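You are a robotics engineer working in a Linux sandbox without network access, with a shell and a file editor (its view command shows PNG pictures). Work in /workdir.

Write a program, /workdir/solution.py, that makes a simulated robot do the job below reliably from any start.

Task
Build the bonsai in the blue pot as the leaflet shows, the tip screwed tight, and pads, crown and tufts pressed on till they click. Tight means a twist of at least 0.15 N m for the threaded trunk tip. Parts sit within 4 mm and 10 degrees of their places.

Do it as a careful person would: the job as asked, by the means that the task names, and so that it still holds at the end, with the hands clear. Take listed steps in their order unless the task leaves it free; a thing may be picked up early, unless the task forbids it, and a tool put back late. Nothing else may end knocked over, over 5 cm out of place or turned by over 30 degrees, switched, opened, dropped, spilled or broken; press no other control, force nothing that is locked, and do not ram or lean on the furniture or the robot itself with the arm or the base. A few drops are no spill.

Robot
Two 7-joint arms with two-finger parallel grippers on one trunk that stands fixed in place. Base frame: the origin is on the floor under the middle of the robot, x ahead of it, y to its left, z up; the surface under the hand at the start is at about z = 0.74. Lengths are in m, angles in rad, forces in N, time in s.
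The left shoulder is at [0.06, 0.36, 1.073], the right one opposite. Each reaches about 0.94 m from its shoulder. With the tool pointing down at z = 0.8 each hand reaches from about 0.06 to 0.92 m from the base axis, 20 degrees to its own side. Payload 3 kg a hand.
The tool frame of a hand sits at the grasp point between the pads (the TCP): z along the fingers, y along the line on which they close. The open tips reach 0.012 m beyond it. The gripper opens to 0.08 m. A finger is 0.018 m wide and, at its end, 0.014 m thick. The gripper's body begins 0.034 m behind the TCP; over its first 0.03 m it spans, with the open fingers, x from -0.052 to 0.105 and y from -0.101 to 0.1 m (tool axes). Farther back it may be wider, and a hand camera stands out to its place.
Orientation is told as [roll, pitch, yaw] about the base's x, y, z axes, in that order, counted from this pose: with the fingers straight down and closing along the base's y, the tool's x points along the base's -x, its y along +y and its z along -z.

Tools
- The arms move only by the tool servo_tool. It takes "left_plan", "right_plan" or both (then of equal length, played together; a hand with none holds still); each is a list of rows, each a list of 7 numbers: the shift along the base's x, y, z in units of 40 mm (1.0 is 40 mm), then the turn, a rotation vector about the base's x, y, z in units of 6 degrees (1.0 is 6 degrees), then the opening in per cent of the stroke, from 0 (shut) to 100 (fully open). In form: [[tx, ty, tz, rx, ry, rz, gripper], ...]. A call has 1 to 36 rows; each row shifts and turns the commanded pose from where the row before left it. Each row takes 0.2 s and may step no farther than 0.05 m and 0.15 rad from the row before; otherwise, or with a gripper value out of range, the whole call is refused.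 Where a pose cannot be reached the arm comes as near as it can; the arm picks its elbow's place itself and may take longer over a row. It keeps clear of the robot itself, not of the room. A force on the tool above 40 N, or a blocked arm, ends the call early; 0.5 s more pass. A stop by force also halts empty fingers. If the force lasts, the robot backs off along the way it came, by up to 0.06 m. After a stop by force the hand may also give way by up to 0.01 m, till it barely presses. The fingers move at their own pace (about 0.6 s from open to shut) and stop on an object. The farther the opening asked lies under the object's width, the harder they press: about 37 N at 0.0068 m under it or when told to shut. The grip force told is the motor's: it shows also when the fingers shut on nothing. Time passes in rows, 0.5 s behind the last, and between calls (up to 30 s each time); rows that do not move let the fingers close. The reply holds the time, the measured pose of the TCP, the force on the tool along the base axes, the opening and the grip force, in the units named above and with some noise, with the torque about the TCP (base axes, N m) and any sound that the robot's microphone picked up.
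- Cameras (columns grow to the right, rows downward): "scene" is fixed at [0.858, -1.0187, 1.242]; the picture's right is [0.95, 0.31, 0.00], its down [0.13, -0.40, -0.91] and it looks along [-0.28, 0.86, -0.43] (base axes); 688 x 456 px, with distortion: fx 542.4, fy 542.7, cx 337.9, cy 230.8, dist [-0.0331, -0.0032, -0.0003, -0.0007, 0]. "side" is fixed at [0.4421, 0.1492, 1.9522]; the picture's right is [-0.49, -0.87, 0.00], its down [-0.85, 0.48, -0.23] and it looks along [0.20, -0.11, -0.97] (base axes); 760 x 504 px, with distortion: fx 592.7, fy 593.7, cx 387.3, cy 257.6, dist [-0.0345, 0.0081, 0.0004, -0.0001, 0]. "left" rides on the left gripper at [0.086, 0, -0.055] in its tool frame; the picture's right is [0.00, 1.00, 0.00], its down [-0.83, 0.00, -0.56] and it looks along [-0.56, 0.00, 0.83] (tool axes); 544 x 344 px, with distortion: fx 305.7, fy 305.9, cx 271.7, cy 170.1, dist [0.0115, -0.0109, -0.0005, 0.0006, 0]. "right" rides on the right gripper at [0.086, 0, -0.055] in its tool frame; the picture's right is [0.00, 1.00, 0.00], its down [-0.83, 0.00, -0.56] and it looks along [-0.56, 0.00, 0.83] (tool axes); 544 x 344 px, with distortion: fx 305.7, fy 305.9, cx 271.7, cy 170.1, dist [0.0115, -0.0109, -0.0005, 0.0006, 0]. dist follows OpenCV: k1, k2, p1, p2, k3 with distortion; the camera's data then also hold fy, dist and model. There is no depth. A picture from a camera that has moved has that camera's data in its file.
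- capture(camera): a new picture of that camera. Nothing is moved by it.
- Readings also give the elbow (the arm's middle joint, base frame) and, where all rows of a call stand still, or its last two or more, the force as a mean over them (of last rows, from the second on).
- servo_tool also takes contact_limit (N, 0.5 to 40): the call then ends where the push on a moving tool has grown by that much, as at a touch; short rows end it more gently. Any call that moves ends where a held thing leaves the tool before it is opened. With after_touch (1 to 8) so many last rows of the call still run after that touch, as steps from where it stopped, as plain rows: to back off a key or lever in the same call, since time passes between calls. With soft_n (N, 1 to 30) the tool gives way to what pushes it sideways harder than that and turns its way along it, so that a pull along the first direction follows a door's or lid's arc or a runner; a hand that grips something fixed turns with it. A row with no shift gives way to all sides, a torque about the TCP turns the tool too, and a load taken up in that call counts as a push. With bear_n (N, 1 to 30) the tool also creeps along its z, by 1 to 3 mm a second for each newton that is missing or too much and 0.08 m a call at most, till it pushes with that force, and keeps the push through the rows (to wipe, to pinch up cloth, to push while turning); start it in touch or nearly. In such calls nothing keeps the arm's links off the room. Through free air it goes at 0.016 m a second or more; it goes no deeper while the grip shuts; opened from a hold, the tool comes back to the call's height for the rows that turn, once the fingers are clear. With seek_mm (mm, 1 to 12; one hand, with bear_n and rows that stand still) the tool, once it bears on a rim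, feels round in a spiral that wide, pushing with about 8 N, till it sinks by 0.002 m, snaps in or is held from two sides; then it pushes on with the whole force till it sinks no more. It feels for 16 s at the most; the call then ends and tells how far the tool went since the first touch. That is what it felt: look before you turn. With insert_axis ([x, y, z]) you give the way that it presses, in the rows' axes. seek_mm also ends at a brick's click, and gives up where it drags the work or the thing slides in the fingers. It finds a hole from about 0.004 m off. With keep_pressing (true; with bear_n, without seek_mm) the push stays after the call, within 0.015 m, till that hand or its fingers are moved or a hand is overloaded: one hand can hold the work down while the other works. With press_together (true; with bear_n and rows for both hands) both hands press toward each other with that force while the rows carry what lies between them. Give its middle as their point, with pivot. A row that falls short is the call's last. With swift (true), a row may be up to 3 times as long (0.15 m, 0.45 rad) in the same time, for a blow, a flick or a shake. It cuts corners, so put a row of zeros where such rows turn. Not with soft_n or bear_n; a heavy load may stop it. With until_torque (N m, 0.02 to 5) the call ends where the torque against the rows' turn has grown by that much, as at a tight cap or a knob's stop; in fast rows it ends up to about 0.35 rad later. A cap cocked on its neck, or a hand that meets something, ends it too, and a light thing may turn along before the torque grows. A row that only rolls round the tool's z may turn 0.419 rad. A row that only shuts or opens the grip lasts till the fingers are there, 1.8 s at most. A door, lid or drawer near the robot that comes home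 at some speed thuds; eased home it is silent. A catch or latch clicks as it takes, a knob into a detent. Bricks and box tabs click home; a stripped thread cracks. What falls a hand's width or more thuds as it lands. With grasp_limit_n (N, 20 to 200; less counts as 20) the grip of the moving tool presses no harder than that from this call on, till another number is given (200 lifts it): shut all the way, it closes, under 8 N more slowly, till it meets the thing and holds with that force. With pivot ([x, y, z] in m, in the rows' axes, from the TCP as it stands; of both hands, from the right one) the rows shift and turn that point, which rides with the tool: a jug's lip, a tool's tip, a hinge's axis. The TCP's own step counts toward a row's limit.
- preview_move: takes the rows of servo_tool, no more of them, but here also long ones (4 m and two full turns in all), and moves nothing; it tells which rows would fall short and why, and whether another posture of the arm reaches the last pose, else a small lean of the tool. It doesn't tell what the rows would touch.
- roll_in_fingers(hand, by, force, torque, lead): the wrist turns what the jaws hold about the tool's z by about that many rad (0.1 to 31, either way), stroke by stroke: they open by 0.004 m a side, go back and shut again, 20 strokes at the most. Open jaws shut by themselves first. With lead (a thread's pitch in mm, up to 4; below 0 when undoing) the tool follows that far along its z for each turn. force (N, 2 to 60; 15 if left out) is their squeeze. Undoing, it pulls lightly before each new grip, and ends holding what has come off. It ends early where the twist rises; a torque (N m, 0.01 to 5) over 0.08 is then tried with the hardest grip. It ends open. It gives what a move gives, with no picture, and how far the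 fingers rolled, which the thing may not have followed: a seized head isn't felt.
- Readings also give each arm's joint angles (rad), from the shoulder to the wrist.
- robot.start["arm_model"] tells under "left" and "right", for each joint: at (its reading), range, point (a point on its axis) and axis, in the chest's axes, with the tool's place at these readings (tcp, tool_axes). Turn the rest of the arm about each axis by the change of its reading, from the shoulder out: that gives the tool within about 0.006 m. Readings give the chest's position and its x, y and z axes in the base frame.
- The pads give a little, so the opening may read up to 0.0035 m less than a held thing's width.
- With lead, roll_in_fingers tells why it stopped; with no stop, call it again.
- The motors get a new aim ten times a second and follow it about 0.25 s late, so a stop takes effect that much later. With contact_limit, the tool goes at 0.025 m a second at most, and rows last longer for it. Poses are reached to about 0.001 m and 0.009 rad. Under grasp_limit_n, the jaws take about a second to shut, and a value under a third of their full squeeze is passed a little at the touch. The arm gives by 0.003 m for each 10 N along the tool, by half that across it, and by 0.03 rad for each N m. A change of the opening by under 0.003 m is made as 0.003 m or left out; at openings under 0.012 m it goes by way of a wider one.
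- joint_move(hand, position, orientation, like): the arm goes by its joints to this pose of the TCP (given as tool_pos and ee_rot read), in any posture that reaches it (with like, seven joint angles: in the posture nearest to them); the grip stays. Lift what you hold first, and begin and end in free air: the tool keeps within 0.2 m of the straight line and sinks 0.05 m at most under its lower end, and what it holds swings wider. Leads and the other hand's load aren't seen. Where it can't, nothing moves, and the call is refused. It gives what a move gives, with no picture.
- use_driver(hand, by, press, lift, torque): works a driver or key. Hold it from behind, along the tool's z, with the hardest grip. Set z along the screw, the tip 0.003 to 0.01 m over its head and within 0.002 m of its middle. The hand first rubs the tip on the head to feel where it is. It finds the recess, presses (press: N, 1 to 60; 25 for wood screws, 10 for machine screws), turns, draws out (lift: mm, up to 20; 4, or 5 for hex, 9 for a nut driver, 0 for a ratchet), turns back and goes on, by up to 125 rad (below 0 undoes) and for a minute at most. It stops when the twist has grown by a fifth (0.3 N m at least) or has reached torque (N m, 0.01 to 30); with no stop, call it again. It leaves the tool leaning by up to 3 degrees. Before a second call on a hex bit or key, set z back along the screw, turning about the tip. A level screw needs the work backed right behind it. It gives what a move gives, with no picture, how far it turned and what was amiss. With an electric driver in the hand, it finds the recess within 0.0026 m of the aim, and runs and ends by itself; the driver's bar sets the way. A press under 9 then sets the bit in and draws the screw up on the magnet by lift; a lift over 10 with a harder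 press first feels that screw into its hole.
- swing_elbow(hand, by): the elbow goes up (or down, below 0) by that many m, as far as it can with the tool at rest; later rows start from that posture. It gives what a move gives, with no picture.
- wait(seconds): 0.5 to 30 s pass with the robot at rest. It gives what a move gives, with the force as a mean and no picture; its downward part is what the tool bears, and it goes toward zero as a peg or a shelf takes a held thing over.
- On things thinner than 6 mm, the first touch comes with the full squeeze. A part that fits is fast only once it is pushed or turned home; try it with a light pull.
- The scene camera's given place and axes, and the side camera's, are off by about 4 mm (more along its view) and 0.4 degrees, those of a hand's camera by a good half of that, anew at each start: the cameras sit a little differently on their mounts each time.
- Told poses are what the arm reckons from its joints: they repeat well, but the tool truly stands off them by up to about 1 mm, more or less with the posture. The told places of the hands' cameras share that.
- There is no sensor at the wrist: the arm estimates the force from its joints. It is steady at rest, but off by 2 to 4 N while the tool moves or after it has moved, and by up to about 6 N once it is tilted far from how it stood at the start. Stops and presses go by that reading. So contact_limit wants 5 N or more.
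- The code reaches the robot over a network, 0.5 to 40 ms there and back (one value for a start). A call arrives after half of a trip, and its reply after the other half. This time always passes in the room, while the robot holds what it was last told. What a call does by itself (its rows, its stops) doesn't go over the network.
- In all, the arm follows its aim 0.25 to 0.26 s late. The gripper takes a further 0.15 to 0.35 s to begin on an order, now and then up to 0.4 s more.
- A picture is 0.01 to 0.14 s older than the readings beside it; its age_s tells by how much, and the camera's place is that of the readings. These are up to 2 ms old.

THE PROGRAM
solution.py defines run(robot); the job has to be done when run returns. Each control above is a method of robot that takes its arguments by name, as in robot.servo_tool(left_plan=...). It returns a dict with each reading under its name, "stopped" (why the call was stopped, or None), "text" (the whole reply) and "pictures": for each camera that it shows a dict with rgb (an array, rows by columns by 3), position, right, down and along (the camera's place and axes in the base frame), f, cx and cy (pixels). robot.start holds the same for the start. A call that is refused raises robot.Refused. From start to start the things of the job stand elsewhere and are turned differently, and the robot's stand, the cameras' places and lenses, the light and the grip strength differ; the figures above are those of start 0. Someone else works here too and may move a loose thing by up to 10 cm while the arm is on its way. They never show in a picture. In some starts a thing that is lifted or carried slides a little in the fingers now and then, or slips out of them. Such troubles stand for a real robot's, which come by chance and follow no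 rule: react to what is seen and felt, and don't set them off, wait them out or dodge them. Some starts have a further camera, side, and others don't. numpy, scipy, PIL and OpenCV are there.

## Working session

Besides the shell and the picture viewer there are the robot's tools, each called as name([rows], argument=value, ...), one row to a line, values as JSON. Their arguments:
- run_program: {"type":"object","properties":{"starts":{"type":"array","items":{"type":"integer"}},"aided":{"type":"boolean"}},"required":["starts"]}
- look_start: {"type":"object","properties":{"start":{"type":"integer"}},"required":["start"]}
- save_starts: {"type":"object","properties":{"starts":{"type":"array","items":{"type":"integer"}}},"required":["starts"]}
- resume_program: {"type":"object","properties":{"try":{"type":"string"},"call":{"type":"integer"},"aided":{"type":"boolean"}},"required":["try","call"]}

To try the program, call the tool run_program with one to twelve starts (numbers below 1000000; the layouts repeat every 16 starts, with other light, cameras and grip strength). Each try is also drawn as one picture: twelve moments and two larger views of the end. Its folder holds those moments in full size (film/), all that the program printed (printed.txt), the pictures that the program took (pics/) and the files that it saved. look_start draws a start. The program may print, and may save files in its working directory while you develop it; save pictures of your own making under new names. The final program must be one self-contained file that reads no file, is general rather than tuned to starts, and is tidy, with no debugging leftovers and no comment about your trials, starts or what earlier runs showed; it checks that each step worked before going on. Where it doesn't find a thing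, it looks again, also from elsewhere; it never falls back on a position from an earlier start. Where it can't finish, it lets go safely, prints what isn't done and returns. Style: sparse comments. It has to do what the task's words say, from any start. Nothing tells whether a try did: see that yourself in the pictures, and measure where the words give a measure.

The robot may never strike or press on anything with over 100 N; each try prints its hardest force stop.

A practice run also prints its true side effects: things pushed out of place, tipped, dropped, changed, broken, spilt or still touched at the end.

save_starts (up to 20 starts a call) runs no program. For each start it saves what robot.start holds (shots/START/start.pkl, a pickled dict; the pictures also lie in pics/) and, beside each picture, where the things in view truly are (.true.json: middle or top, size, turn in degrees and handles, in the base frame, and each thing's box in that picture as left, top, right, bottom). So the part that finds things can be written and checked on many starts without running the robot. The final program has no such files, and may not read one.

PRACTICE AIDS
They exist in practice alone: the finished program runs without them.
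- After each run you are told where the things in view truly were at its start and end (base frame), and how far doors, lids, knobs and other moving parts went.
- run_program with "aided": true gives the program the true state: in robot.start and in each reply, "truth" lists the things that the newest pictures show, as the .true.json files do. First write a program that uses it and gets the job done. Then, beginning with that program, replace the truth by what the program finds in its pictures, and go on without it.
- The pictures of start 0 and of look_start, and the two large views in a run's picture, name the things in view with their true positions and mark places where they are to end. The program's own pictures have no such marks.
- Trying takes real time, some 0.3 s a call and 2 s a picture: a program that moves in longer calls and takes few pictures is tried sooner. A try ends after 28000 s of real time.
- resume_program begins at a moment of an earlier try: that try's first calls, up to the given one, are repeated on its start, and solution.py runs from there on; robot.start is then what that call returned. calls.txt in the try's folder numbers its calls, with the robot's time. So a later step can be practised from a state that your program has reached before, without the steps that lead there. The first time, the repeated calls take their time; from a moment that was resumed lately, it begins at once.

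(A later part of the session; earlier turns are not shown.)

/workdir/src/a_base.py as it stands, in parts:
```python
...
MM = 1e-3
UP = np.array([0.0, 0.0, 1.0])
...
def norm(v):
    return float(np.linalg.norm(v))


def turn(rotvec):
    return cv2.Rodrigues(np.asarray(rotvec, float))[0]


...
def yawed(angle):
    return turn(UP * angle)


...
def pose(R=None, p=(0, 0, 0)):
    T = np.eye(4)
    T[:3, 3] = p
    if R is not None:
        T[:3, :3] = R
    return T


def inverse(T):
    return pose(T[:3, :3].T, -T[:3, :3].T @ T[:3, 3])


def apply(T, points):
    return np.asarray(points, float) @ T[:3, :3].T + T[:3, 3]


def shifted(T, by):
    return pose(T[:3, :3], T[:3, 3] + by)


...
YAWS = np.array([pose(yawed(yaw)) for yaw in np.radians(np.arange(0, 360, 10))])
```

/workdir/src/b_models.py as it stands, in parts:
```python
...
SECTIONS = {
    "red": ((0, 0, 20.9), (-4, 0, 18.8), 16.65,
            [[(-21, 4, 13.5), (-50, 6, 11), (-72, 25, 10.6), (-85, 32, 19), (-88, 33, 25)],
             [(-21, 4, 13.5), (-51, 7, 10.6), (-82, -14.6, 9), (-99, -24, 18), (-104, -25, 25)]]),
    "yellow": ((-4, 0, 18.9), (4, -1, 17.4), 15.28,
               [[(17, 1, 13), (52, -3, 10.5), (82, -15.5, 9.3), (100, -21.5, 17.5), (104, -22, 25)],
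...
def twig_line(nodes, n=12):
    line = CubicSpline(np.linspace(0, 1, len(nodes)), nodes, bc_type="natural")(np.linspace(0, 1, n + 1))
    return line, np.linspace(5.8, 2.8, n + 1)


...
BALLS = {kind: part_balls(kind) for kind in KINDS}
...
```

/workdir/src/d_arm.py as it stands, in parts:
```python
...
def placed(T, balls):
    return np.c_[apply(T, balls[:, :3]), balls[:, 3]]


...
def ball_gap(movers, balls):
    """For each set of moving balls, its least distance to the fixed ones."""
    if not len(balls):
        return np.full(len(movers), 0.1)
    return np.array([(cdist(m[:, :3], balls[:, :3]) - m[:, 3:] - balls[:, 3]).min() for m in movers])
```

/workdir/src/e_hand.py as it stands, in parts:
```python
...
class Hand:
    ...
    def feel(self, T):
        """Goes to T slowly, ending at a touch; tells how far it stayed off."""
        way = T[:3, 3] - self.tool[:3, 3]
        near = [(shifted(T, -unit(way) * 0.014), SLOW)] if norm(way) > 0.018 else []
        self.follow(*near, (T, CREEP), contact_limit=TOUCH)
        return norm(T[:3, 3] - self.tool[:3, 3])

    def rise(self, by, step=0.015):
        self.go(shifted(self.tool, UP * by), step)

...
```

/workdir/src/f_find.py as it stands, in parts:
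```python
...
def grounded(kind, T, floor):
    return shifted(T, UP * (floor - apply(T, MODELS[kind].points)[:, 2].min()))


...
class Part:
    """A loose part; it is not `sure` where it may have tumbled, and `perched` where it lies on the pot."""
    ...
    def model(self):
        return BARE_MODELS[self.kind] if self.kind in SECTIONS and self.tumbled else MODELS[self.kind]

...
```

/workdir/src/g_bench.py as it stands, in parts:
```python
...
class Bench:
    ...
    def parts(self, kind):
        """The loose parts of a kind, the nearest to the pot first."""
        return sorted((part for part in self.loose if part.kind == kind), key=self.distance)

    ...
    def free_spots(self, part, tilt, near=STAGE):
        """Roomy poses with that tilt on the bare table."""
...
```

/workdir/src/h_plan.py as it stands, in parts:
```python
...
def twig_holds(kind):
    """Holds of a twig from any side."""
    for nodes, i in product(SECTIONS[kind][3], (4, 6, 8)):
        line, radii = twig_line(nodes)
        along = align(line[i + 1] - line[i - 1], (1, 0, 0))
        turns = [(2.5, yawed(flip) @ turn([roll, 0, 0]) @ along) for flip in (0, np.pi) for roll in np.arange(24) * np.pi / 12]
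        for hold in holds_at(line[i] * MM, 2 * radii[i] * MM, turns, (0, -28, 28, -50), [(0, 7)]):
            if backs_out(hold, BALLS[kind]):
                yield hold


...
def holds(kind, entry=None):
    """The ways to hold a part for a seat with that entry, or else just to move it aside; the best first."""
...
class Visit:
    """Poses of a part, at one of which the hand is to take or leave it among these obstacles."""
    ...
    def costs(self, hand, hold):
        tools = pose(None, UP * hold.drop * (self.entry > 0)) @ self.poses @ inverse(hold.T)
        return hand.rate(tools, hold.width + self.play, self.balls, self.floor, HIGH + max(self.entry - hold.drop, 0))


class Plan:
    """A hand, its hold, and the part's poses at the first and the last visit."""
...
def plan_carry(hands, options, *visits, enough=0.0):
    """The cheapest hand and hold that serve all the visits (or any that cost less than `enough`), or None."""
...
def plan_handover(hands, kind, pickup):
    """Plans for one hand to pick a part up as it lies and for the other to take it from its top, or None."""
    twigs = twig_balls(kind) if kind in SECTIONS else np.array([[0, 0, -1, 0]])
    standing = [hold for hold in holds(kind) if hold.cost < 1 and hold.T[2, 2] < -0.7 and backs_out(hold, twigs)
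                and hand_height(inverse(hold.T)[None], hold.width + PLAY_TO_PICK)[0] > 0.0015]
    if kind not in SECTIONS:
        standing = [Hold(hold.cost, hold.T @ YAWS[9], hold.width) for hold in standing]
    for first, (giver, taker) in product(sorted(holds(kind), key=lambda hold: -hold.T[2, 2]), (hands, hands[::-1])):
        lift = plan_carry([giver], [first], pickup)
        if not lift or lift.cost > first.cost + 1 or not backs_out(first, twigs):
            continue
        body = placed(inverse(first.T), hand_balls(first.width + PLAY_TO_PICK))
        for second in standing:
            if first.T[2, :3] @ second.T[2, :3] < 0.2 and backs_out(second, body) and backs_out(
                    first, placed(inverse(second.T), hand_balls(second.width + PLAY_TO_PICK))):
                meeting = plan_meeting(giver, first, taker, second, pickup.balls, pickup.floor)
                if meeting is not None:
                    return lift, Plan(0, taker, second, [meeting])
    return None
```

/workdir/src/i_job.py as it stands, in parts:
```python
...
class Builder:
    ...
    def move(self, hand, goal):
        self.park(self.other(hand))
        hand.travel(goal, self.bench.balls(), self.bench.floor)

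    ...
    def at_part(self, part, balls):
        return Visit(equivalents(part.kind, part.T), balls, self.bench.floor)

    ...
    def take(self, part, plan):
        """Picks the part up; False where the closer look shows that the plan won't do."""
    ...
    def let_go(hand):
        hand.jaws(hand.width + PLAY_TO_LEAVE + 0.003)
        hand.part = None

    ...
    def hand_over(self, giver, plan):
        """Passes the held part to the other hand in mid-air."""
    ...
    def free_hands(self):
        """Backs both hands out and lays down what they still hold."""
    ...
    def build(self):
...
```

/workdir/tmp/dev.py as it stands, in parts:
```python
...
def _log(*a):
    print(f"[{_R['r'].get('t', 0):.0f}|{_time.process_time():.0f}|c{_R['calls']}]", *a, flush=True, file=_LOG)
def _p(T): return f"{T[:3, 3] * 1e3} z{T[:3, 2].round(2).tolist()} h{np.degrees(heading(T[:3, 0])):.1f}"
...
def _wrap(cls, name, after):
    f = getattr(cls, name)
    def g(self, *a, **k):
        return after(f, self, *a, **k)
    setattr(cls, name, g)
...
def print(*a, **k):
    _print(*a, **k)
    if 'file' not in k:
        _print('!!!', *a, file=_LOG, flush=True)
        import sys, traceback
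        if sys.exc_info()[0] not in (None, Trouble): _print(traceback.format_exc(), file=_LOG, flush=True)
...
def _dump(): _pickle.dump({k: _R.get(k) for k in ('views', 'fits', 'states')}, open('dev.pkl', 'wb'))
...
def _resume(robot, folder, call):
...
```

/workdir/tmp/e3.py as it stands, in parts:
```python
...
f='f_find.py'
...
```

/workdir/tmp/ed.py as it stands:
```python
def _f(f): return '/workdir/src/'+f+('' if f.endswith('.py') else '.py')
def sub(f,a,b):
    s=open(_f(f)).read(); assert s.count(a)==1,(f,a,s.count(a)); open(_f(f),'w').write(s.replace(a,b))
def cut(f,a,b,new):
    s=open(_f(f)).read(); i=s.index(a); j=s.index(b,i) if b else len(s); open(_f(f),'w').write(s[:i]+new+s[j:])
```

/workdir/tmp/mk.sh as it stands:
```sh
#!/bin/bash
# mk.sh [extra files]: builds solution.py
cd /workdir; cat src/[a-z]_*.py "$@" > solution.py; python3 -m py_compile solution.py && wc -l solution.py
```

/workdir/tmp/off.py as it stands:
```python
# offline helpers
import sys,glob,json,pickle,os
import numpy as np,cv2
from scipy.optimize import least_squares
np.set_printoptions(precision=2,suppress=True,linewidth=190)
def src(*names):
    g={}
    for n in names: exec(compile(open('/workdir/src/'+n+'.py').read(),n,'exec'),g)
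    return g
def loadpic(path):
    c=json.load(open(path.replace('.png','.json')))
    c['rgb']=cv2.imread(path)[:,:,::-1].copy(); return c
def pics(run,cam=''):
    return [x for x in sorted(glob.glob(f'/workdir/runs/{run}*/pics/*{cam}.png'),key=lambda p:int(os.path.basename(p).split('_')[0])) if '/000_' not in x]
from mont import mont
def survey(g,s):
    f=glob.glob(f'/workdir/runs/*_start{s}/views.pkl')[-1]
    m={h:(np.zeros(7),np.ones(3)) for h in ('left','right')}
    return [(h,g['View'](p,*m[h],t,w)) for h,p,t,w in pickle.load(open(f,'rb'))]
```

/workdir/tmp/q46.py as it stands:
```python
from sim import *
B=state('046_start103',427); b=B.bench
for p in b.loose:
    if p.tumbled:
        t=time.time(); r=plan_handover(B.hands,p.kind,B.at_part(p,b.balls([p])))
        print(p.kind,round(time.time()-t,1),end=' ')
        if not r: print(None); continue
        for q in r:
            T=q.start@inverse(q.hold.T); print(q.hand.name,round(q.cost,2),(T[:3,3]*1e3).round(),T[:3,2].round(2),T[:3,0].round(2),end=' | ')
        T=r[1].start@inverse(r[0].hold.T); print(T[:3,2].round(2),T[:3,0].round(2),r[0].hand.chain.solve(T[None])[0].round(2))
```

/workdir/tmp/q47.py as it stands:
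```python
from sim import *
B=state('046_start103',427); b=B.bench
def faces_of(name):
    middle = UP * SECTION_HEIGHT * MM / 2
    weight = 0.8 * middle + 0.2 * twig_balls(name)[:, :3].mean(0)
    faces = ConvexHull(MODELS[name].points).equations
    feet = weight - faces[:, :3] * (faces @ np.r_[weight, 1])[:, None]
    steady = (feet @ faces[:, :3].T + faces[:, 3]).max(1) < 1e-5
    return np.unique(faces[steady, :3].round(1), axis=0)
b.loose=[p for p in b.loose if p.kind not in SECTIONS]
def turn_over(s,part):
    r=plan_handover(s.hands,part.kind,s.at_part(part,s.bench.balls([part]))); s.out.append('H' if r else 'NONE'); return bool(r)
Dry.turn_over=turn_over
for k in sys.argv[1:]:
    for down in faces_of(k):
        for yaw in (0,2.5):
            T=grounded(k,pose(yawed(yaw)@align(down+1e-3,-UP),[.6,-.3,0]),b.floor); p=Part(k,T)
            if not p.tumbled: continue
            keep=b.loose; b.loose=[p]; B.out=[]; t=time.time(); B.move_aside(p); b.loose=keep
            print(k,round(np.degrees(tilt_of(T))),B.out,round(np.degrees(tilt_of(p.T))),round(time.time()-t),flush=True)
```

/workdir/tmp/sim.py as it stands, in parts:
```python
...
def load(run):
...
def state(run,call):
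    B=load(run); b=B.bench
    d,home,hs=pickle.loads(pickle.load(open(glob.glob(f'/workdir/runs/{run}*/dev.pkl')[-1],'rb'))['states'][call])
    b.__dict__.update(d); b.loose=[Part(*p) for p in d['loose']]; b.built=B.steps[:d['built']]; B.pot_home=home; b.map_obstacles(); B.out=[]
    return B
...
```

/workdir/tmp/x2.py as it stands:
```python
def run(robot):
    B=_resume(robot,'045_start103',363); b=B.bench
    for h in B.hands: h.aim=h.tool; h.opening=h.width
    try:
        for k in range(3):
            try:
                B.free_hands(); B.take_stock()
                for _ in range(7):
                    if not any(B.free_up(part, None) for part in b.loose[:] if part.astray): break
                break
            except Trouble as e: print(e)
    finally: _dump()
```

```bash
cd /workdir/tmp; python3 - <<'E'
from ed import *
sub('h_plan','turns, (0, -28, 28, -50), [(0, 7)]):','turns, (0, -28, 28, -50), [(0, 7), (0, 9)]):')
sub('h_plan','''        turns = [(2.5, yawed(flip) @ turn([roll, 0, 0]) @ along) for flip in (0, np.pi) for roll in np.arange(24) * np.pi / 12]
''','''        rolls = np.radians(np.arange(0, 360, 10))
        turns = [(2.5, yawed(flip) @ turn([roll, 0, 0]) @ along) for flip in (0, np.pi) for roll in rolls]
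''')
sub('h_plan','key=lambda hold: -hold.T[2, 2])','key=lambda hold: hold.cost - 3 * hold.T[2, 2])')
E
(timeout 560 python3 q47.py orange > o1.txt 2>&1 &) ; timeout 560 python3 q47.py white > o2.txt 2>&1; sleep 8; cat o1.txt o2.txt | cut -c1-70; python3 q46.py; cd ..; sed -i "s/_resume(robot,'045_start103',363)/_resume(robot,'046_start103',427)/; s/B.free_hands(); B.take_stock()/k and (B.free_hands(), B.take_stock())/" tmp/x2.py; cat >> tmp/dev.py <<'E'
def _ho(f, self, giver, p):
    _log('hand_over', giver.name, 'giver', _p(p.start @ inverse(giver.hold)), 'taker', _p(p.start @ inverse(p.hold.T)))
    f(self, giver, p); _log('  handed w', p.hand.width, 'F', [h.readings[h.name + '_force'] for h in self.hands])
_wrap(Builder, 'hand_over', _ho)
E
bash tmp/mk.sh tmp/dev.py tmp/x2.py
```

```text
orange 101 ['[orange [ 600. -300.]->[ 700. -200.] 2.3]'] 0 2
orange 101 ['[orange [ 600. -300.]->[ 445. -245.] 2.2]'] 0 1
orange 169 ['H'] 169 1
orange 169 ['H'] 169 1
orange 143 ['H'] 143 1
orange 143 ['H'] 143 1
orange 96 ['H'] 96 4
orange 96 ['H'] 96 4
orange 46 ['[orange [ 600. -300.]->[ 700. -200.] 1.9]'] 0 1
orange 46 ['[orange [ 600. -300.]->[ 805. -125.] 1.3]'] 0 0
orange 90 ['H'] 90 6
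orange 90 ['H'] 90 6
orange 46 ['[orange [ 600. -300.]->[ 730. -185.] 1.0]'] 0 0
orange 46 ['[orange [ 600. -300.]->[ 700. -200.] 1.0]'] 0 0
white 96 ['H'] 96 5
white 96 ['H'] 96 4
white 135 ['H'] 135 1
white 135 ['H'] 135 1
white 84 ['H'] 84 5
white 84 ['H'] 84 5
white 169 ['H'] 169 1
white 169 ['H'] 169 1
white 108 ['H'] 108 14
white 108 ['[white [ 600. -300.]->[ 730. -185.] 2.9]'] 0 1
white 108 ['H'] 108 15
white 108 ['[white [ 600. -300.]->[820. -95.] 2.2]'] 0 1
crown 0.8 left 2.3 [ 404. -200.  763.] [-0.02 -0.21 -0.98] [-0.05  0.98 -0.21] | right 0 [451. -13. 941.] [-0.08  0.99 -0.06] [-0.59  0.    0.81] | [-0.08 -0.99 -0.06] [ 0.8  -0.1   0.58] [[0.37 0.31 0.05 2.41 1.84 1.37 1.35]]
pad 0.9 right 1.87 [ 498. -344.  758.] [-0.1   0.18 -0.98] [ 0.48 -0.85 -0.21] | left 0 [450.  14. 939.] [-0.01 -0.99  0.1 ] [-0.99  0.   -0.1 ] | [-0.01  0.99  0.1 ] [ 0.1   0.1  -0.99] [[ 0.37  0.38  0.02  2.43  1.96  1.54 -2.94]]
orange 1.6 None
2544 solution.py
```

```bash
cd /workdir/tmp; cat > q48.py <<'E'
from sim import *
B=state('046_start103',427); b=B.bench; p=b.parts('orange')[0]
print((apply(p.T,p.model.points)[:,2].min()-b.floor)*1e3, (apply(p.T,twig_line(SECTIONS['orange'][3][0])[0]*MM)[:,2]-b.floor).round(4)*1e3)
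for T in (p.T,grounded('orange',p.T,b.floor)):
  p.T=T
  for balls in (b.balls([p]),b.balls(b.loose),np.array([[0,0,0,0.]])):
    v=B.at_part(p,balls); c=[v.costs(B.hands[0],h).min() for h in holds('orange') if (T@inverse(h.T))[2,2]<-.4]; print(np.sort(c)[:5].round(2))
E
python3 q48.py
```

```text
-0.5788603978328366 [12.8  9.7  7.1  5.5  5.2  5.8  6.7  7.2  7.5  7.4  7.   6.5  5.8]
[inf inf inf inf inf]
[inf inf inf inf inf]
[inf inf inf inf inf]
[inf inf inf inf inf]
[inf inf inf inf inf]
[ 0.  0. inf inf inf]
```

resume_program(try="046_start103", call=427)

```text
start 103: the program ran to its end; ended at 1153 s after 180 calls; force stops 0; side effects: pine tuft on the floor; picture: runs/048_start103/film.png
truly, at the start (base frame, m): glazed pot middle [0.591, 0.015, 0.839], turned -89.0 degrees; large rock middle [0.396, 0.103, 0.76], turned -67.0 degrees; medium rock middle [0.449, 0.036, 0.755], turned -103.0 degrees; small rock middle [0.444, -0.059, 0.753], turned -47.0 degrees; thickest trunk section middle [0.446, 0.329, 0.768], turned -176.0 degrees; thick trunk section middle [0.419, 0.521, 0.759], turned 131.0 degrees; medium trunk section middle [0.415, 0.209, 0.767], turned -94.0 degrees; thin trunk section middle [0.678, 0.39, 0.759], turned 104.0 degrees; thinnest trunk section middle [0.539, 0.241, 0.768], turned 7.0 degrees; blossom tuft middle [0.385, -0.054, 0.75], turned -159.0 degrees; blossom tuft middle [0.754, 0.062, 0.75], turned 133.0 degrees; foliage pad middle [0.382, 0.023, 0.75], turned -76.0 degrees; foliage pad middle [0.411, -0.137, 0.75], turned -92.0 degrees; foliage pad middle [0.585, -0.2, 0.75], turned 57.0 degrees; foliage pad middle [0.748, -0.184, 0.75], turned 63.0 degrees; foliage pad middle [0.395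, -0.392, 0.75], turned -96.0 degrees
truly, at the end (base frame, m): glazed pot middle [0.591, 0.015, 0.839], turned -89.0 degrees; large rock middle [0.396, 0.103, 0.76], turned -67.0 degrees; medium rock middle [0.449, 0.036, 0.755], turned -103.0 degrees; small rock middle [0.444, -0.059, 0.753], turned -47.0 degrees; thickest trunk section middle [0.68, 0.363, 0.759], turned 164.0 degrees; thick trunk section middle [0.419, 0.522, 0.759], turned 132.0 degrees; medium trunk section middle [0.505, 0.566, 0.756], turned 60.0 degrees; thin trunk section middle [0.636, 0.528, 0.759], turned 149.0 degrees; thinnest trunk section middle [0.709, 0.236, 0.752], turned 75.0 degrees; blossom tuft middle [0.385, -0.054, 0.75], turned -159.0 degrees; foliage pad middle [0.382, 0.023, 0.75], turned -76.0 degrees; foliage pad middle [0.445, -0.185, 0.75], turned -101.0 degrees; foliage pad middle [0.585, -0.2, 0.75], turned 57.0 degrees; foliage pad middle [0.748, -0.184, 0.75], turned 63.0 degrees; foliage pad middle [0.395, -0.392, 0.75], turned -96.0 degrees; foliage pad middle [0.725, -0.417, 0.75], turned 22.0 degrees
```

```bash
cd /workdir; grep -v -E "^\[[0-9|c]*\]    (pot|built|  *elbow| elbow) " runs/048_start103/log.txt | grep -v -E "elbow|\] pot " | cut -c1-260 | head -60
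```

```text
[791|1|c427] >> move_aside ('crown', array([ 403.8, -200.5]))
[791|1|c427] plan crown left cost 2.30 lean -168 w 58 at [0.  0.  2.5] drop 0 from [ 403.5 -200.   762.5] z[-0.02, -0.21, -0.98] h92.6 to [ 403.5 -200.   762.5] z[-0.02, -0.21, -0.98] h92.6
[806|2|c432]    part [1] [-0.6  0.4  0.4]mm [-2.1 -1.  -0.4]deg share 0.98 n128 last 0.98 n128
[808|2|c434]    part [1, 2] [-0.1 -0.3 -0.8]mm [-0.3 -0.7  0.3]deg share 0.98 n291 last 0.96 n163
[816|2|c440]   took crown w 0.0547 grip 25.4
[816|2|c440] hand_over left giver [451.   -7.9 941.1] z[-0.09, -0.99, -0.06] h-7.7 taker [451.1 -13.4 941.2] z[-0.08, 0.99, -0.06] h180.0
[826|3|c443]    held [3] [-1.4 -0.1 -1.9]mm [ 0.  1. -0.]deg share 0.88 n75 last 0.88 n75
[848|3|c451]   handed w 0.0545 F [[0.3, 0.9, 1.7], [-1.9, -0.3, -1.9]]
[848|3|c452]    held [4] [0.2 0.3 0.8]mm [ 0.  -0.4  0. ]deg share 0.93 n71 last 0.93 n71
[974|17|c517] inspect crown [ 610.8 -499.7  740.3] z[0.0, 0.0, 1.0] h0.0 True True 27
[974|18|c517] perched tuft [17, 18, 19, 20, 21, 22, 23, 24] [713.3 152.7 809.2] z[-0.0, 0.0, 1.0] h0.0 0.00 n58
[974|18|c517] loose 19 [('crown', 611, -500, 0), ('pad', 497, -344, 180), ('pad', 725, -418, 0), ('pad', 395, -393, 0), ('pad', 778, -283, 0), ('pad', 748, -183, 0), ('pad', 585, -198, 0), ('pad', 505, -418, 0), ('pad', 383, 22, 0), ('tuft', 388, -55, 0), ('re
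[974|18|c517] >> move_aside ('pad', array([ 497.1, -344.5]))
[974|19|c517] plan pad right cost 1.87 lean -168 w 52 at [0.  0.  2.5] drop 0 from [ 497.3 -344.9  757.4] z[-0.11, 0.18, -0.98] h-58.3 to [ 497.3 -344.9  757.4] z[-0.11, 0.18, -0.98] h-58.3
[983|19|c519]    part [28] [-0.1  0.2 -0.7]mm [ 0.   0.1 -0.7]deg share 1.00 n111 last 1.00 n111
[985|19|c522]    part [28, 29] [ 0.1 -0.1 -0.9]mm [ 0.9  1.4 -0.7]deg share 1.00 n253 last 1.00 n141
[993|19|c527]   took pad w 0.049 grip 25.0
[993|19|c527] hand_over right giver [449.8   5.9 939.2] z[0.01, 0.99, 0.11] h145.8 taker [449.8  13.9 938.9] z[0.02, -0.99, 0.1] h180.0
[1000|20|c531]    held [30] [-0.6  0.  -0.7]mm [ 0.   0.7 -0. ]deg share 0.80 n86 last 0.80 n86
[1021|20|c539]   handed w 0.0488 F [[0.5, 0.7, 1.4], [-0.4, 0.3, -0.5]]
[1021|20|c540]    held [31] [-0.1  0.4 -0.5]mm [0.  0.3 0. ]deg share 1.00 n83 last 1.00 n83
[1153|32|c607] inspect pad [ 445.5 -185.4  740.3] z[0.0, 0.0, 1.0] h0.0 True True 54
[1153|34|c607] perched tuft [44, 45, 46, 47, 48, 49, 50, 51] [ 482.5 -129.9  811.2] z[-0.0, -0.0, 1.0] h0.0 0.12 n95
[1153|34|c607] loose 19 [('crown', 610, -498, 0), ('pad', 725, -418, 0), ('pad', 395, -393, 0), ('pad', 778, -283, 0), ('pad', 585, -198, 0), ('pad', 505, -418, 0), ('pad', 748, -183, 0), ('pad', 383, 22, 0), ('pad', 445, -185, 0), ('tuft', 385, -55, 0), ('red
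[1153|34|c607] >> move_aside ('orange', array([685.8, 220.9]))
```

```bash
cd /workdir; cat > tmp/x3.py <<'E'
def _spots(B,part,tilt,spin,near,n=6):
    b=B.bench; base=sorted(b.free_spots(Part('red',part.T),0,near),key=lambda T:norm(T[:2,3]-near))[:n]
    P=np.array([grounded(part.kind,pose((Y@pose(turn([0,np.radians(tilt),0])@yawed(np.radians(spin))))[:3,:3],T[:3,3]),b.floor) for T in base for Y in YAWS[::2]])
    return P[ball_gap([placed(T,BALLS[part.kind]) for T in P],b.balls([part]))>.03]
def lay(B,part,tilt,spin,near,h=.002):
    b=B.bench; balls=b.balls([part]); P=pose(None,UP*h)@_spots(B,part,tilt,spin,np.array(near))
    plan=plan_carry(B.hands,holds(part.kind),B.at_part(part,balls),Visit(P,balls,b.floor,0.01),enough=3.5)
    if not plan: return _log('no plan',part.kind)
    hand=plan.hand
    if not B.take(part,plan): return
    B.move(hand,shifted(plan.goal@inverse(hand.hold),UP*.04)); hand.feel(plan.goal@inverse(hand.hold)); B.let_go(hand)
    part.T=plan.goal; b.loose.append(part); hand.rise(.1); _log('laid',part.kind,_p(part.T))
def flip(B,part,tilt,near):
    b=B.bench; balls=b.balls([part]); P=pose(None,UP*.002)@_spots(B,part,tilt,0,np.array(near))
    for hands in (B.hands,B.hands[::-1]):
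        r=plan_handover(hands,part.kind,Visit(P,balls,b.floor))
        p=r and plan_carry([r[1].hand],[r[1].hold],B.at_part(part,balls))
        if p: break
    else: return _log('no plan',part.kind)
    if not B.take(part,p): return
    hand=r[0].hand; B.hand_over(p.hand,Plan(0,hand,r[0].hold,[r[1].start]))
    B.move(hand,shifted(r[0].start@inverse(hand.hold),UP*.04)); hand.feel(r[0].start@inverse(hand.hold)); B.let_go(hand)
    part.T=r[0].start; b.loose.append(part); hand.rise(.1); _log('flipped',part.kind,_p(part.T))
def perch(B,part,xyz,h=.01):
    b=B.bench; balls=b.balls([part]); P=pose(None,apply(b.pot,np.array(xyz)*MM)+UP*h)@YAWS
    plan=plan_carry(B.hands,holds(part.kind),B.at_part(part,balls),Visit(P,balls,b.floor,0.01),enough=3.5)
    if not plan: return _log('no plan',part.kind)
    hand=plan.hand
    if not B.take(part,plan): return
    B.move(hand,plan.goal@inverse(hand.hold)); B.let_go(hand); hand.rise(.15); _log('perched',part.kind,_p(plan.goal))
    part.T=plan.goal; b.loose.append(part)
def tries(B,jobs):
    for f,*a in jobs:
        try: f(B,*a)
        except Trouble as e: print('setup',e); B.free_hands()
E
cat > tmp/x2.py <<'E'
def run(robot):
    B=_resume(robot,'042_start103',56); b=B.bench; P=lambda k,i=0: b.parts(k)[i]
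    try:
        tries(B,[(lay,P('large rock'),90,0,(.8,-.05)),(lay,P('small rock'),90,0,(.5,-.28)),(lay,P('tuft'),90,0,(.62,-.33)),(flip,P('tuft',1),180,(.45,-.05)),
                 (lay,P('red'),96,90,(.65,-.55)),(flip,P('blue'),174,(.45,-.55)),(lay,P('white'),100,0,(.42,.1))])
        B.build()
    finally: _dump()
E
python3 - <<'E'
import pickle; print(sorted(pickle.load(open('/workdir/runs/042_start103/dev.pkl','rb'))['states']))
E
bash tmp/mk.sh tmp/dev.py tmp/x3.py tmp/x2.py
```

```text
[56, 102, 131, 159, 182, 210, 231, 251, 274, 293, 317, 337, 381, 405, 429, 451, 477, 501, 527, 551, 580]
2574 solution.py
```

resume_program(try="042_start103", call=56)

```text
start 103: the program ran to its end; ended at 2541 s after 1153 calls; force stops 2, the hardest at 40 N; side effects: none; picture: runs/049_start103/film.png
truly, at the start (base frame, m): glazed pot middle [0.591, 0.015, 0.839], turned -89.0 degrees; large rock middle [0.396, 0.103, 0.76], turned -67.0 degrees; medium rock middle [0.449, 0.036, 0.755], turned -103.0 degrees; small rock middle [0.444, -0.059, 0.753], turned -47.0 degrees; thickest trunk section middle [0.446, 0.329, 0.768], turned -176.0 degrees; thick trunk section middle [0.419, 0.521, 0.759], turned 131.0 degrees; medium trunk section middle [0.415, 0.209, 0.767], turned -94.0 degrees; thin trunk section middle [0.678, 0.39, 0.759], turned 104.0 degrees; thinnest trunk section middle [0.539, 0.241, 0.768], turned 7.0 degrees; blossom tuft middle [0.385, -0.054, 0.75], turned -159.0 degrees; blossom tuft middle [0.754, 0.062, 0.75], turned 133.0 degrees; foliage pad middle [0.382, 0.023, 0.75], turned -76.0 degrees; foliage pad middle [0.411, -0.137, 0.75], turned -92.0 degrees; foliage pad middle [0.585, -0.2, 0.75], turned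 57.0 degrees; foliage pad middle [0.748, -0.184, 0.75], turned 63.0 degrees; foliage pad middle [0.395, -0.392, 0.75], turned -96.0 degrees
truly, at the end (base frame, m): glazed pot middle [0.592, 0.015, 0.839], turned -89.0 degrees; large rock middle [0.563, -0.055, 0.795], turned -133.0 degrees; medium rock middle [0.62, -0.058, 0.792], turned -18.0 degrees; small rock middle [0.555, 0.087, 0.79], turned -85.0 degrees; thickest trunk section middle [0.627, -0.502, 0.768], turned -131.0 degrees; thick trunk section middle [0.419, 0.521, 0.759], turned 131.0 degrees; medium trunk section middle [0.48, -0.547, 0.753], turned 111.0 degrees; thin trunk section middle [0.599, 0.351, 0.768], turned 50.0 degrees; thinnest trunk section middle [0.539, 0.241, 0.768], turned 7.0 degrees; blossom tuft middle [0.541, 0.062, 0.794], turned -15.0 degrees; blossom tuft middle [0.552, -0.01, 0.796], turned -38.0 degrees; foliage pad middle [0.382, 0.023, 0.75], turned -76.0 degrees; foliage pad middle [0.411, -0.137, 0.75], turned -92.0 degrees; foliage pad middle [0.669, -0.259, 0.75], turned 57.0 degrees; foliage pad middle [0.748, -0.184, 0.75], turned 63.0 degrees; foliage pad middle [0.395, -0.392, 0.75], turned -96.0 degrees
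large rock: the white has shifted in the fingers
large rock: the white has shifted in the fingers
large rock: the white has shifted in the fingers
large rock: the white has shifted in the fingers
large rock: the white slipped out
red section: no red was found
red section: no red was found
red section: no red was found
red section: no red was found
red section: no red was found
red section: no red was found
red section: no red was found
red section: no red was found
Not done: red section, yellow section, blue section, white section, orange section, tip, pad on the red section, pad on the red section, pad on the yellow section, pad on the yellow section, pad on the blue section, pad on the blue section, pad on the white section, pad on the orange section, crown on the tip
```

```bash
cd /workdir; cat > tmp/lg.sh <<'E'
#!/bin/bash
grep -v -E "elbow|\] pot |\]    (pot|built|gripped) " /workdir/runs/$1*/log.txt | sed -E "s/\('pad', [-0-9]+, [-0-9]+, 0\),? ?//g; s/ drop 0 / /; s/; the commanded pose is now the measured one//; s/  +/ /g" | cut -c1-${2:-230}
E
chmod +x tmp/lg.sh; tmp/lg.sh 049 330 | grep -v -E "\] (part|held) .* last (0\.[789]|1\.0)" | head -100
```

```text
[86|12|c56] plan large rock right cost 1.06 lean 36 w 36 at [0. 0. 7.5] from [398.2 98. 765.3] z[-0.14, 0.57, -0.81] h-76.1 to [825. -74.2 763.4] z[0.4, 0.7, -0.59] h60.0
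[120|12|c71] took large rock w 0.0329 grip 25.5
[139|14|c77] laid large rock [837.5 -52.5 759. ] z[-0.5, -0.87, 0.0] h-120.0
[139|31|c77] no plan small rock
[139|33|c77] no plan tuft
[139|35|c77] plan tuft right cost 0.32 lean -0 w 28 at [0. 0. 5.] from [385. -55. 754.3] z[0.0, 0.0, -1.0] h-140.0 to [385. -55. 754.3] z[0.0, 0.0, -1.0] h-140.0
[177|35|c89] took tuft w 0.0258 grip 25.2
[177|35|c89] hand_over right giver [451.2 -13.9 941.1] z[-0.08, 0.99, -0.06] h180.0 taker [451. -6.5 941. ] z[-0.08, -0.99, -0.06] h-7.4
[204|35|c100] handed w 0.0262 F [[-0.1, 2.0, 0.2], [0.6, 0.8, -0.4]]
[225|36|c107] flipped tuft [ 477.5 -202.5 763.7] z[-0.0, 0.0, -1.0] h-40.0
[225|51|c107] plan red right cost 2.83 lean 15 w 13 at [-55.1 69.3 34.7] from [491.9 301.6 783.4] z[-0.09, 0.24, -0.97] h-65.2 to [ 641.3 -456. 807. ] z[0.7, -0.7, -0.14] h23.8
[266|51|c122] took red w 0.0106 grip 25.0
[286|54|c127] laid red [ 612.5 -547.5 776. ] z[-0.76, 0.64, -0.1] h-130.0
[286|58|c127] plan blue left cost 0.93 lean -0 w 35 at [0. 0. 2.5] from [385.6 207.2 765.2] z[-0.05, 0.01, -1.0] h26.3 to [385.6 207.2 765.2] z[-0.05, 0.01, -1.0] h26.3
[313|58|c141] took blue w 0.0327 grip 25.0
[313|58|c141] hand_over left giver [448.3 16.4 942.3] z[-0.07, -1.0, -0.04] h-7.1 taker [473.8 -1.4 995.4] z[-0.07, 1.0, -0.04] h-174.9
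[347|59|c155] handed w 0.0076 F [[0.6, 0.1, 0.7], [-0.6, -2.3, -2.7]]
[359|60|c160] flipped blue [ 447.5 -562.5 782. ] z[0.05, -0.09, -0.99] h120.0
[359|67|c160] plan white left cost 3.46 lean -41 w 13 at [ 19.2 -42.7 40.3] from [694.5 355.2 769.6] z[0.3, 0.61, -0.73] h65.6 to [ 500.1 -243.5 813.3] z[0.92, 0.11, -0.36] h118.4
[383|67|c170] took white w 0.0108 grip 25.2
[399|70|c175] laid white [ 537.5 -262.5 760.2] z[-0.93, 0.34, -0.17] h-20.0
[526|88|c234] inspect large rock [835.7 -57.6 757.1] z[-0.52, -0.85, -0.08] h59.4 False True 35
[526|89|c234] perched red [25, 26, 27, 28, 29, 30, 31, 32] [ 714.7 -120.1 792.9] z[-0.12, -0.01, 0.99] h143.8 0.01 n389
[526|90|c234] perched blue [25, 26, 27, 28, 29, 30, 31, 32] [ 717.3 -118.6 792.8] z[-0.08, 0.02, 1.0] h-132.0 0.01 n349
[526|90|c234] loose 18 [('crown', 393, -245, 0), ('tuft', 478, -203, 0), ('tuft', 753, 62, 0), ('yellow', 452, 491, 9), ('orange', 519, 240, 0), ('white', 552, -233, 86), ('tip', 717, 111, 101), ('medium rock', 445, 36, 0), ('small rock', 444, -58, 0), ('large rock', 836, -58, 95)]
[526|98|c234] >> shift_pot [0. 0. 0.]mm [0. 0. 0.]deg
[526|98|c234] >> make_room 
[526|98|c234] >> move_aside ('white', array([ 551.6, -233.4]))
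[526|102|c234] >> move_aside ('pad', array([ 585. , -197.5]))
[526|103|c234] plan pad right cost 0.28 lean -0 w 52 at [0. 0. 5.] from [ 585. -197.5 754.3] z[0.0, 0.0, -1.0] h180.0 to [ 670. -260. 754.3] z[0.0, 0.0, -1.0] h180.0
[556|103|c246] took pad w 0.0485 grip 25.0
[565|103|c250] >> move_aside ('white', array([ 551.6, -233.4]))
[565|108|c250] plan white left cost 3.40 lean -141 w 10 at [34.9 0.5 16.9] from [ 560.4 -194.4 760. ] z[-0.27, -0.22, -0.94] h-118.9 to [ 560.4 -194.4 760. ] z[-0.27, -0.22, -0.94] h-118.9
[593|108|c264] took white w 0.0094 grip 24.9
[593|108|c264] hand_over left giver [ 541.4 17.1 1076.3] z[-0.62, -0.73, -0.28] h-27.3 taker [ 558.7 -11.9 1051.7] z[-0.62, 0.73, -0.27] h5.1
[608|111|c269] held [40] [ 2.2 1.1 -0.2]mm [-0.2 -6. 0.7]deg share 0.37 n248 last 0.37 n248
[608|111|c269] held [40] [ 12. -1.5 -12. ]mm [-1.3 6.3 0.3]deg share 0.39 n274 last 0.39 n274
!!! large rock: the white has shifted in the fingers
[744|129|c334] inspect large rock [827.9 -72.7 740.3] z[0.0, 0.0, 1.0] h0.0 True True 63
[744|131|c334] perched red [53, 54, 55, 56, 57, 58, 59, 60] [710.6 129.1 794.9] z[0.03, -0.15, 0.99] h-168.2 0.02 n229
[744|133|c334] perched blue [53, 54, 55, 56, 57, 58, 59, 60] [709.7 124.8 793.6] z[-0.05, -0.13, 0.99] h-31.8 0.02 n164
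[744|133|c334] loose 18 [('crown', 393, -248, 0), ('tuft', 478, -203, 0), ('tuft', 753, 62, 0), ('yellow', 452, 491, 8), ('orange', 519, 240, 1), ('white', 610, 557, 85), ('tip', 717, 112, 104), ('medium rock', 445, 37, 0), ('small rock', 444, -58, 0), ('large rock', 828, -73, 0)]
[744|139|c334] >> shift_pot [0. 0. 0.]mm [0. 0. 0.]deg
[744|139|c334] >> make_room 
[744|139|c334] >> move_aside ('white', array([609.8, 557.2]))
[744|144|c334] plan white left cost 3.04 lean -141 w 10 at [34.9 0.5 18.9] from [650.4 559.5 760.7] z[-0.31, 0.22, -0.93] h168.2 to [650.4 559.5 760.7] z[-0.31, 0.22, -0.93] h168.2
[778|144|c346] took white w 0.0092 grip 25.0
[778|144|c346] hand_over left giver [ 542.4 18.5 1076.6] z[-0.62, -0.73, -0.28] h-27.1 taker [ 558.7 -11.9 1051.7] z[-0.62, 0.73, -0.27] h5.1
[788|145|c351] held [66] [ 2. 0.7 -0.3]mm [-0. -6.4 0.9]deg share 0.32 n247 last 0.32 n247
[788|145|c351] held [66] [ 5.3 -6.1 1.3]mm [-0.1 -3.8 0.7]deg share 0.39 n257 last 0.39 n257
!!! large rock: the white has shifted in the fingers
[893|165|c404] perched red [79, 80, 81, 82, 83, 84, 85, 86] [711. 128.8 795.1] z[0.03, -0.13, 0.99] h-168.3 0.00 n253
[893|167|c404] perched blue [79, 80, 81, 82, 83, 84, 85, 86] [ 719.7 -122. 792.3] z[-0.23, -0.11, 0.97] h-144.3 0.02 n309
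[893|167|c404] loose 18 [('crown', 393, -250, 0), ('tuft', 478, -203, 0), ('tuft', 753, 62, 0), ('yellow', 453, 492, 8), ('orange', 519, 242, 1), ('white', 625, 555, 87), ('tip', 716, 112, 107), ('medium rock', 445, 36, 0), ('small rock', 444, -58, 0), ('large rock', 827, -74, 0)]
[893|174|c404] >> shift_pot [0. 0. 0.]mm [0. 0. 0.]deg
[893|174|c404] >> make_room 
[893|174|c404] >> move_aside ('white', array([624.7, 554.6]))
[893|179|c404] plan white left cost 2.88 lean -141 w 10 at [34.9 0.5 16.9] from [664.6 557.5 759. ] z[-0.31, 0.19, -0.93] h167.8 to [664.6 557.5 759. ] z[-0.31, 0.19, -0.93] h167.8
[930|179|c417] took white w 0.0092 grip 24.9
[930|179|c417] hand_over left giver [ 541.5 17. 1076. ] z[-0.62, -0.73, -0.28] h-27.4 taker [ 558.7 -11.9 1051.7] z[-0.62, 0.73, -0.27] h5.1
[940|179|c421] held [89] [1.8 0.5 1.2]mm [-0.1 -6.4 0.3]deg share 0.31 n249 last 0.31 n249
[940|180|c421] held [89] [ 13.3 -1.1 -13.3]mm [-0.7 6.9 0.2]deg share 0.40 n301 last 0.40 n301
!!! large rock: the white has shifted in the fingers
[1046|201|c477] perched red [102, 103, 104, 105, 106, 107, 108, 109] [710.5 128.5 794.6] z[0.01, -0.15, 0.99] h-160.3 0.02 n213
[1046|202|c477] perched blue [102, 103, 104, 105, 106, 107, 108, 109] [710.7 127.3 794. ] z[-0.01, -0.11, 0.99] h-80.0 0.02 n210
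[1046|202|c477] loose 18 [('crown', 393, -248, 0), ('tuft', 478, -203, 0), ('tuft', 753, 62, 0), ('yellow', 452, 490, 9), ('orange', 519, 240, 0), ('white', 608, 559, 87), ('tip', 717, 111, 103), ('medium rock', 445, 36, 0), ('small rock', 444, -58, 0), ('large rock', 827, -73, 0)]
[1046|209|c477] >> shift_pot [0. 0. 0.]mm [0. 0. 0.]deg
[1046|209|c477] >> make_room 
[1046|209|c477] >> move_aside ('white', array([607.6, 558.9]))
[1046|214|c477] plan white left cost 2.88 lean -141 w 10 at [34.9 0.5 16.9] from [647.6 560.7 759. ] z[-0.3, 0.21, -0.93] h166.4 to [647.6 560.7 759. ] z[-0.3, 0.21, -0.93] h166.4
[1083|214|c489] took white w 0.0094 grip 24.7
[1083|214|c489] hand_over left giver [ 541.4 17.1 1075.6] z[-0.62, -0.74, -0.27] h-27.8 taker [ 558.7 -11.9 1051.7] z[-0.62, 0.73, -0.27] h5.1
[1092|215|c493] held [112] [ 2.3 0.9 -0.2]mm [ 0.2 -6.3 1. ]deg share 0.32 n252 last 0.32 n252
[1092|215|c493] held [112] [ 5.5 -6.3 1.7]mm [ 0.2 -3.8 0.4]deg share 0.34 n248 last 0.34 n248
!!! large rock: the white has shifted in the fingers
[1111|221|c496] travel left [ 33.8 35. 288.2]mm [-19.3 24.4 22.9]deg ik [1.56, 1.33, -0.77, 1.57, -2.86, 1.26, 2.08] real [1.41, 0.53, -0.55, 1.78, -2.86, 0.81, 2.08]
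[1119|221|c498] left stopped: stopped in row 14 (left hand): the force on the tool passed its limit at 40 N (the readings are from after the stop); the commanded pose is now the me | heard None F [0.5, 1.9, 2.9] w 0.0094 z 0.849 []
[1127|221|c501] left stopped: None | heard thud F [0.3, 0.4, 0.4] w 0.08 z 1.0804 []
[1217|240|c547] perched red [125, 126, 127, 128, 129, 130, 131, 132] [ 714.8 -119.4 792.7] z[-0.01, -0.23, 0.97] h129.4 0.01 n392
[1217|241|c547] perched blue [125, 126, 127, 128, 129, 130, 131, 132] [ 720.8 -119.4 794. ] z[-0.35, -0.09, 0.93] h-143.3 0.02 n346
[1217|241|c547] loose 18 [('crown', 393, -248, 0), ('tuft', 490, -193, 0), ('tuft', 753, 62, 0), ('yellow', 452, 491, 9), ('orange', 519, 240, 1), ('white', 838, -173, 83), ('tip', 717, 112, 102), ('medium rock', 445, 36, 0), ('small rock', 444, -57, 0), ('large rock', 827, -73, 0)]
[1217|249|c547] >> shift_pot [0. 0. 0.]mm [0. 0. 0.]deg
[1217|249|c547] >> make_room 
[1217|249|c547] >> move_aside ('white', array([ 838.4, -173. ]))
[1217|253|c547] plan white right cost 3.07 lean -141 w 10 at [34.9 0.5 18.9] from [ 848.8 -212.5 761.1] z[0.19, 0.38, -0.91] h91.4 to [ 848.8 -212.5 761.1] z[0.19, 0.38, -0.91] h91.4
[1260|253|c560] took white w 0.0092 grip 25.6
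[1260|253|c560] hand_over right giver [486.7 -18.7 942. ] z[-0.12, 0.73, -0.67] h154.4 taker [459. 11.9 951.5] z[-0.12, -0.73, -0.67] h-177.7
[1267|254|c563] held [135] [1.3 1.4 0.1]mm [-0. -7.2 0.8]deg share 0.28 n250 last 0.28 n250
[1267|255|c563] held [135] [-1.6 1. 3.5]mm [-0.1 -9.2 2.3]deg share 0.42 n260 last 0.42 n260
[1285|255|c571] handed w 0.0299 F [[0.9, 2.7, 0.1], [-0.7, 1.1, -0.3]]
[1285|256|c573] left stopped: stopped in row 20 (left hand): the held thing left the tool | heard None F [1.8, 2.5, -1.1] w 0.0 z 0.8316 []
[1290|256|c573] travel left [ 22.8 -140.3 29.4]mm [ 2.8 1.5 28.6]deg ik [-0.36, 0.74, -0.01, 1.66, -0.01, 1.24, -3.15] real [-0.05, 0.62, -0.16, 1.79, 0.36, 1.2, -2.69]
!!! large rock: the white slipped out
[1391|273|c629] perched red [149, 150, 151, 152, 153, 154, 155, 156] [710.7 128.4 794.9] z[0.02, -0.15, 0.99] h-160.3 0.01 n200
[1391|275|c629] perched blue [149, 150, 151, 152, 153, 154, 155, 156] [710.3 125.5 794.1] z[0.01, -0.11, 0.99] h-47.7 0.01 n165
[1391|275|c629] loose 18 [('crown', 393, -245, 0), ('tuft', 490, -193, 0), ('tuft', 753, 62, 0), ('yellow', 452, 491, 8), ('white', 615, 367, 1), ('orange', 519, 240, 1), ('tip', 717, 112, 102), ('medium rock', 445, 36, 0), ('small rock', 444, -58, 0), ('large rock', 827, -73, 0)]
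[1391|283|c629] >> shift_pot [0. 0. 0.]mm [0. 0. 0.]deg
[1391|283|c629] >> make_room 
[1391|290|c629] >> move_aside ('tip', array([716.8, 111.7]))
[1391|296|c629] plan tip left cost 2.03 lean 100 w 31 at [3.5 0.2 4.4] from [720.3 123.4 758.1] z[-0.13, -0.04, -0.99] h-124.1 to [379.3 -58.2 757.9] z[-0.13, 0.22, -0.97] h120.0
```

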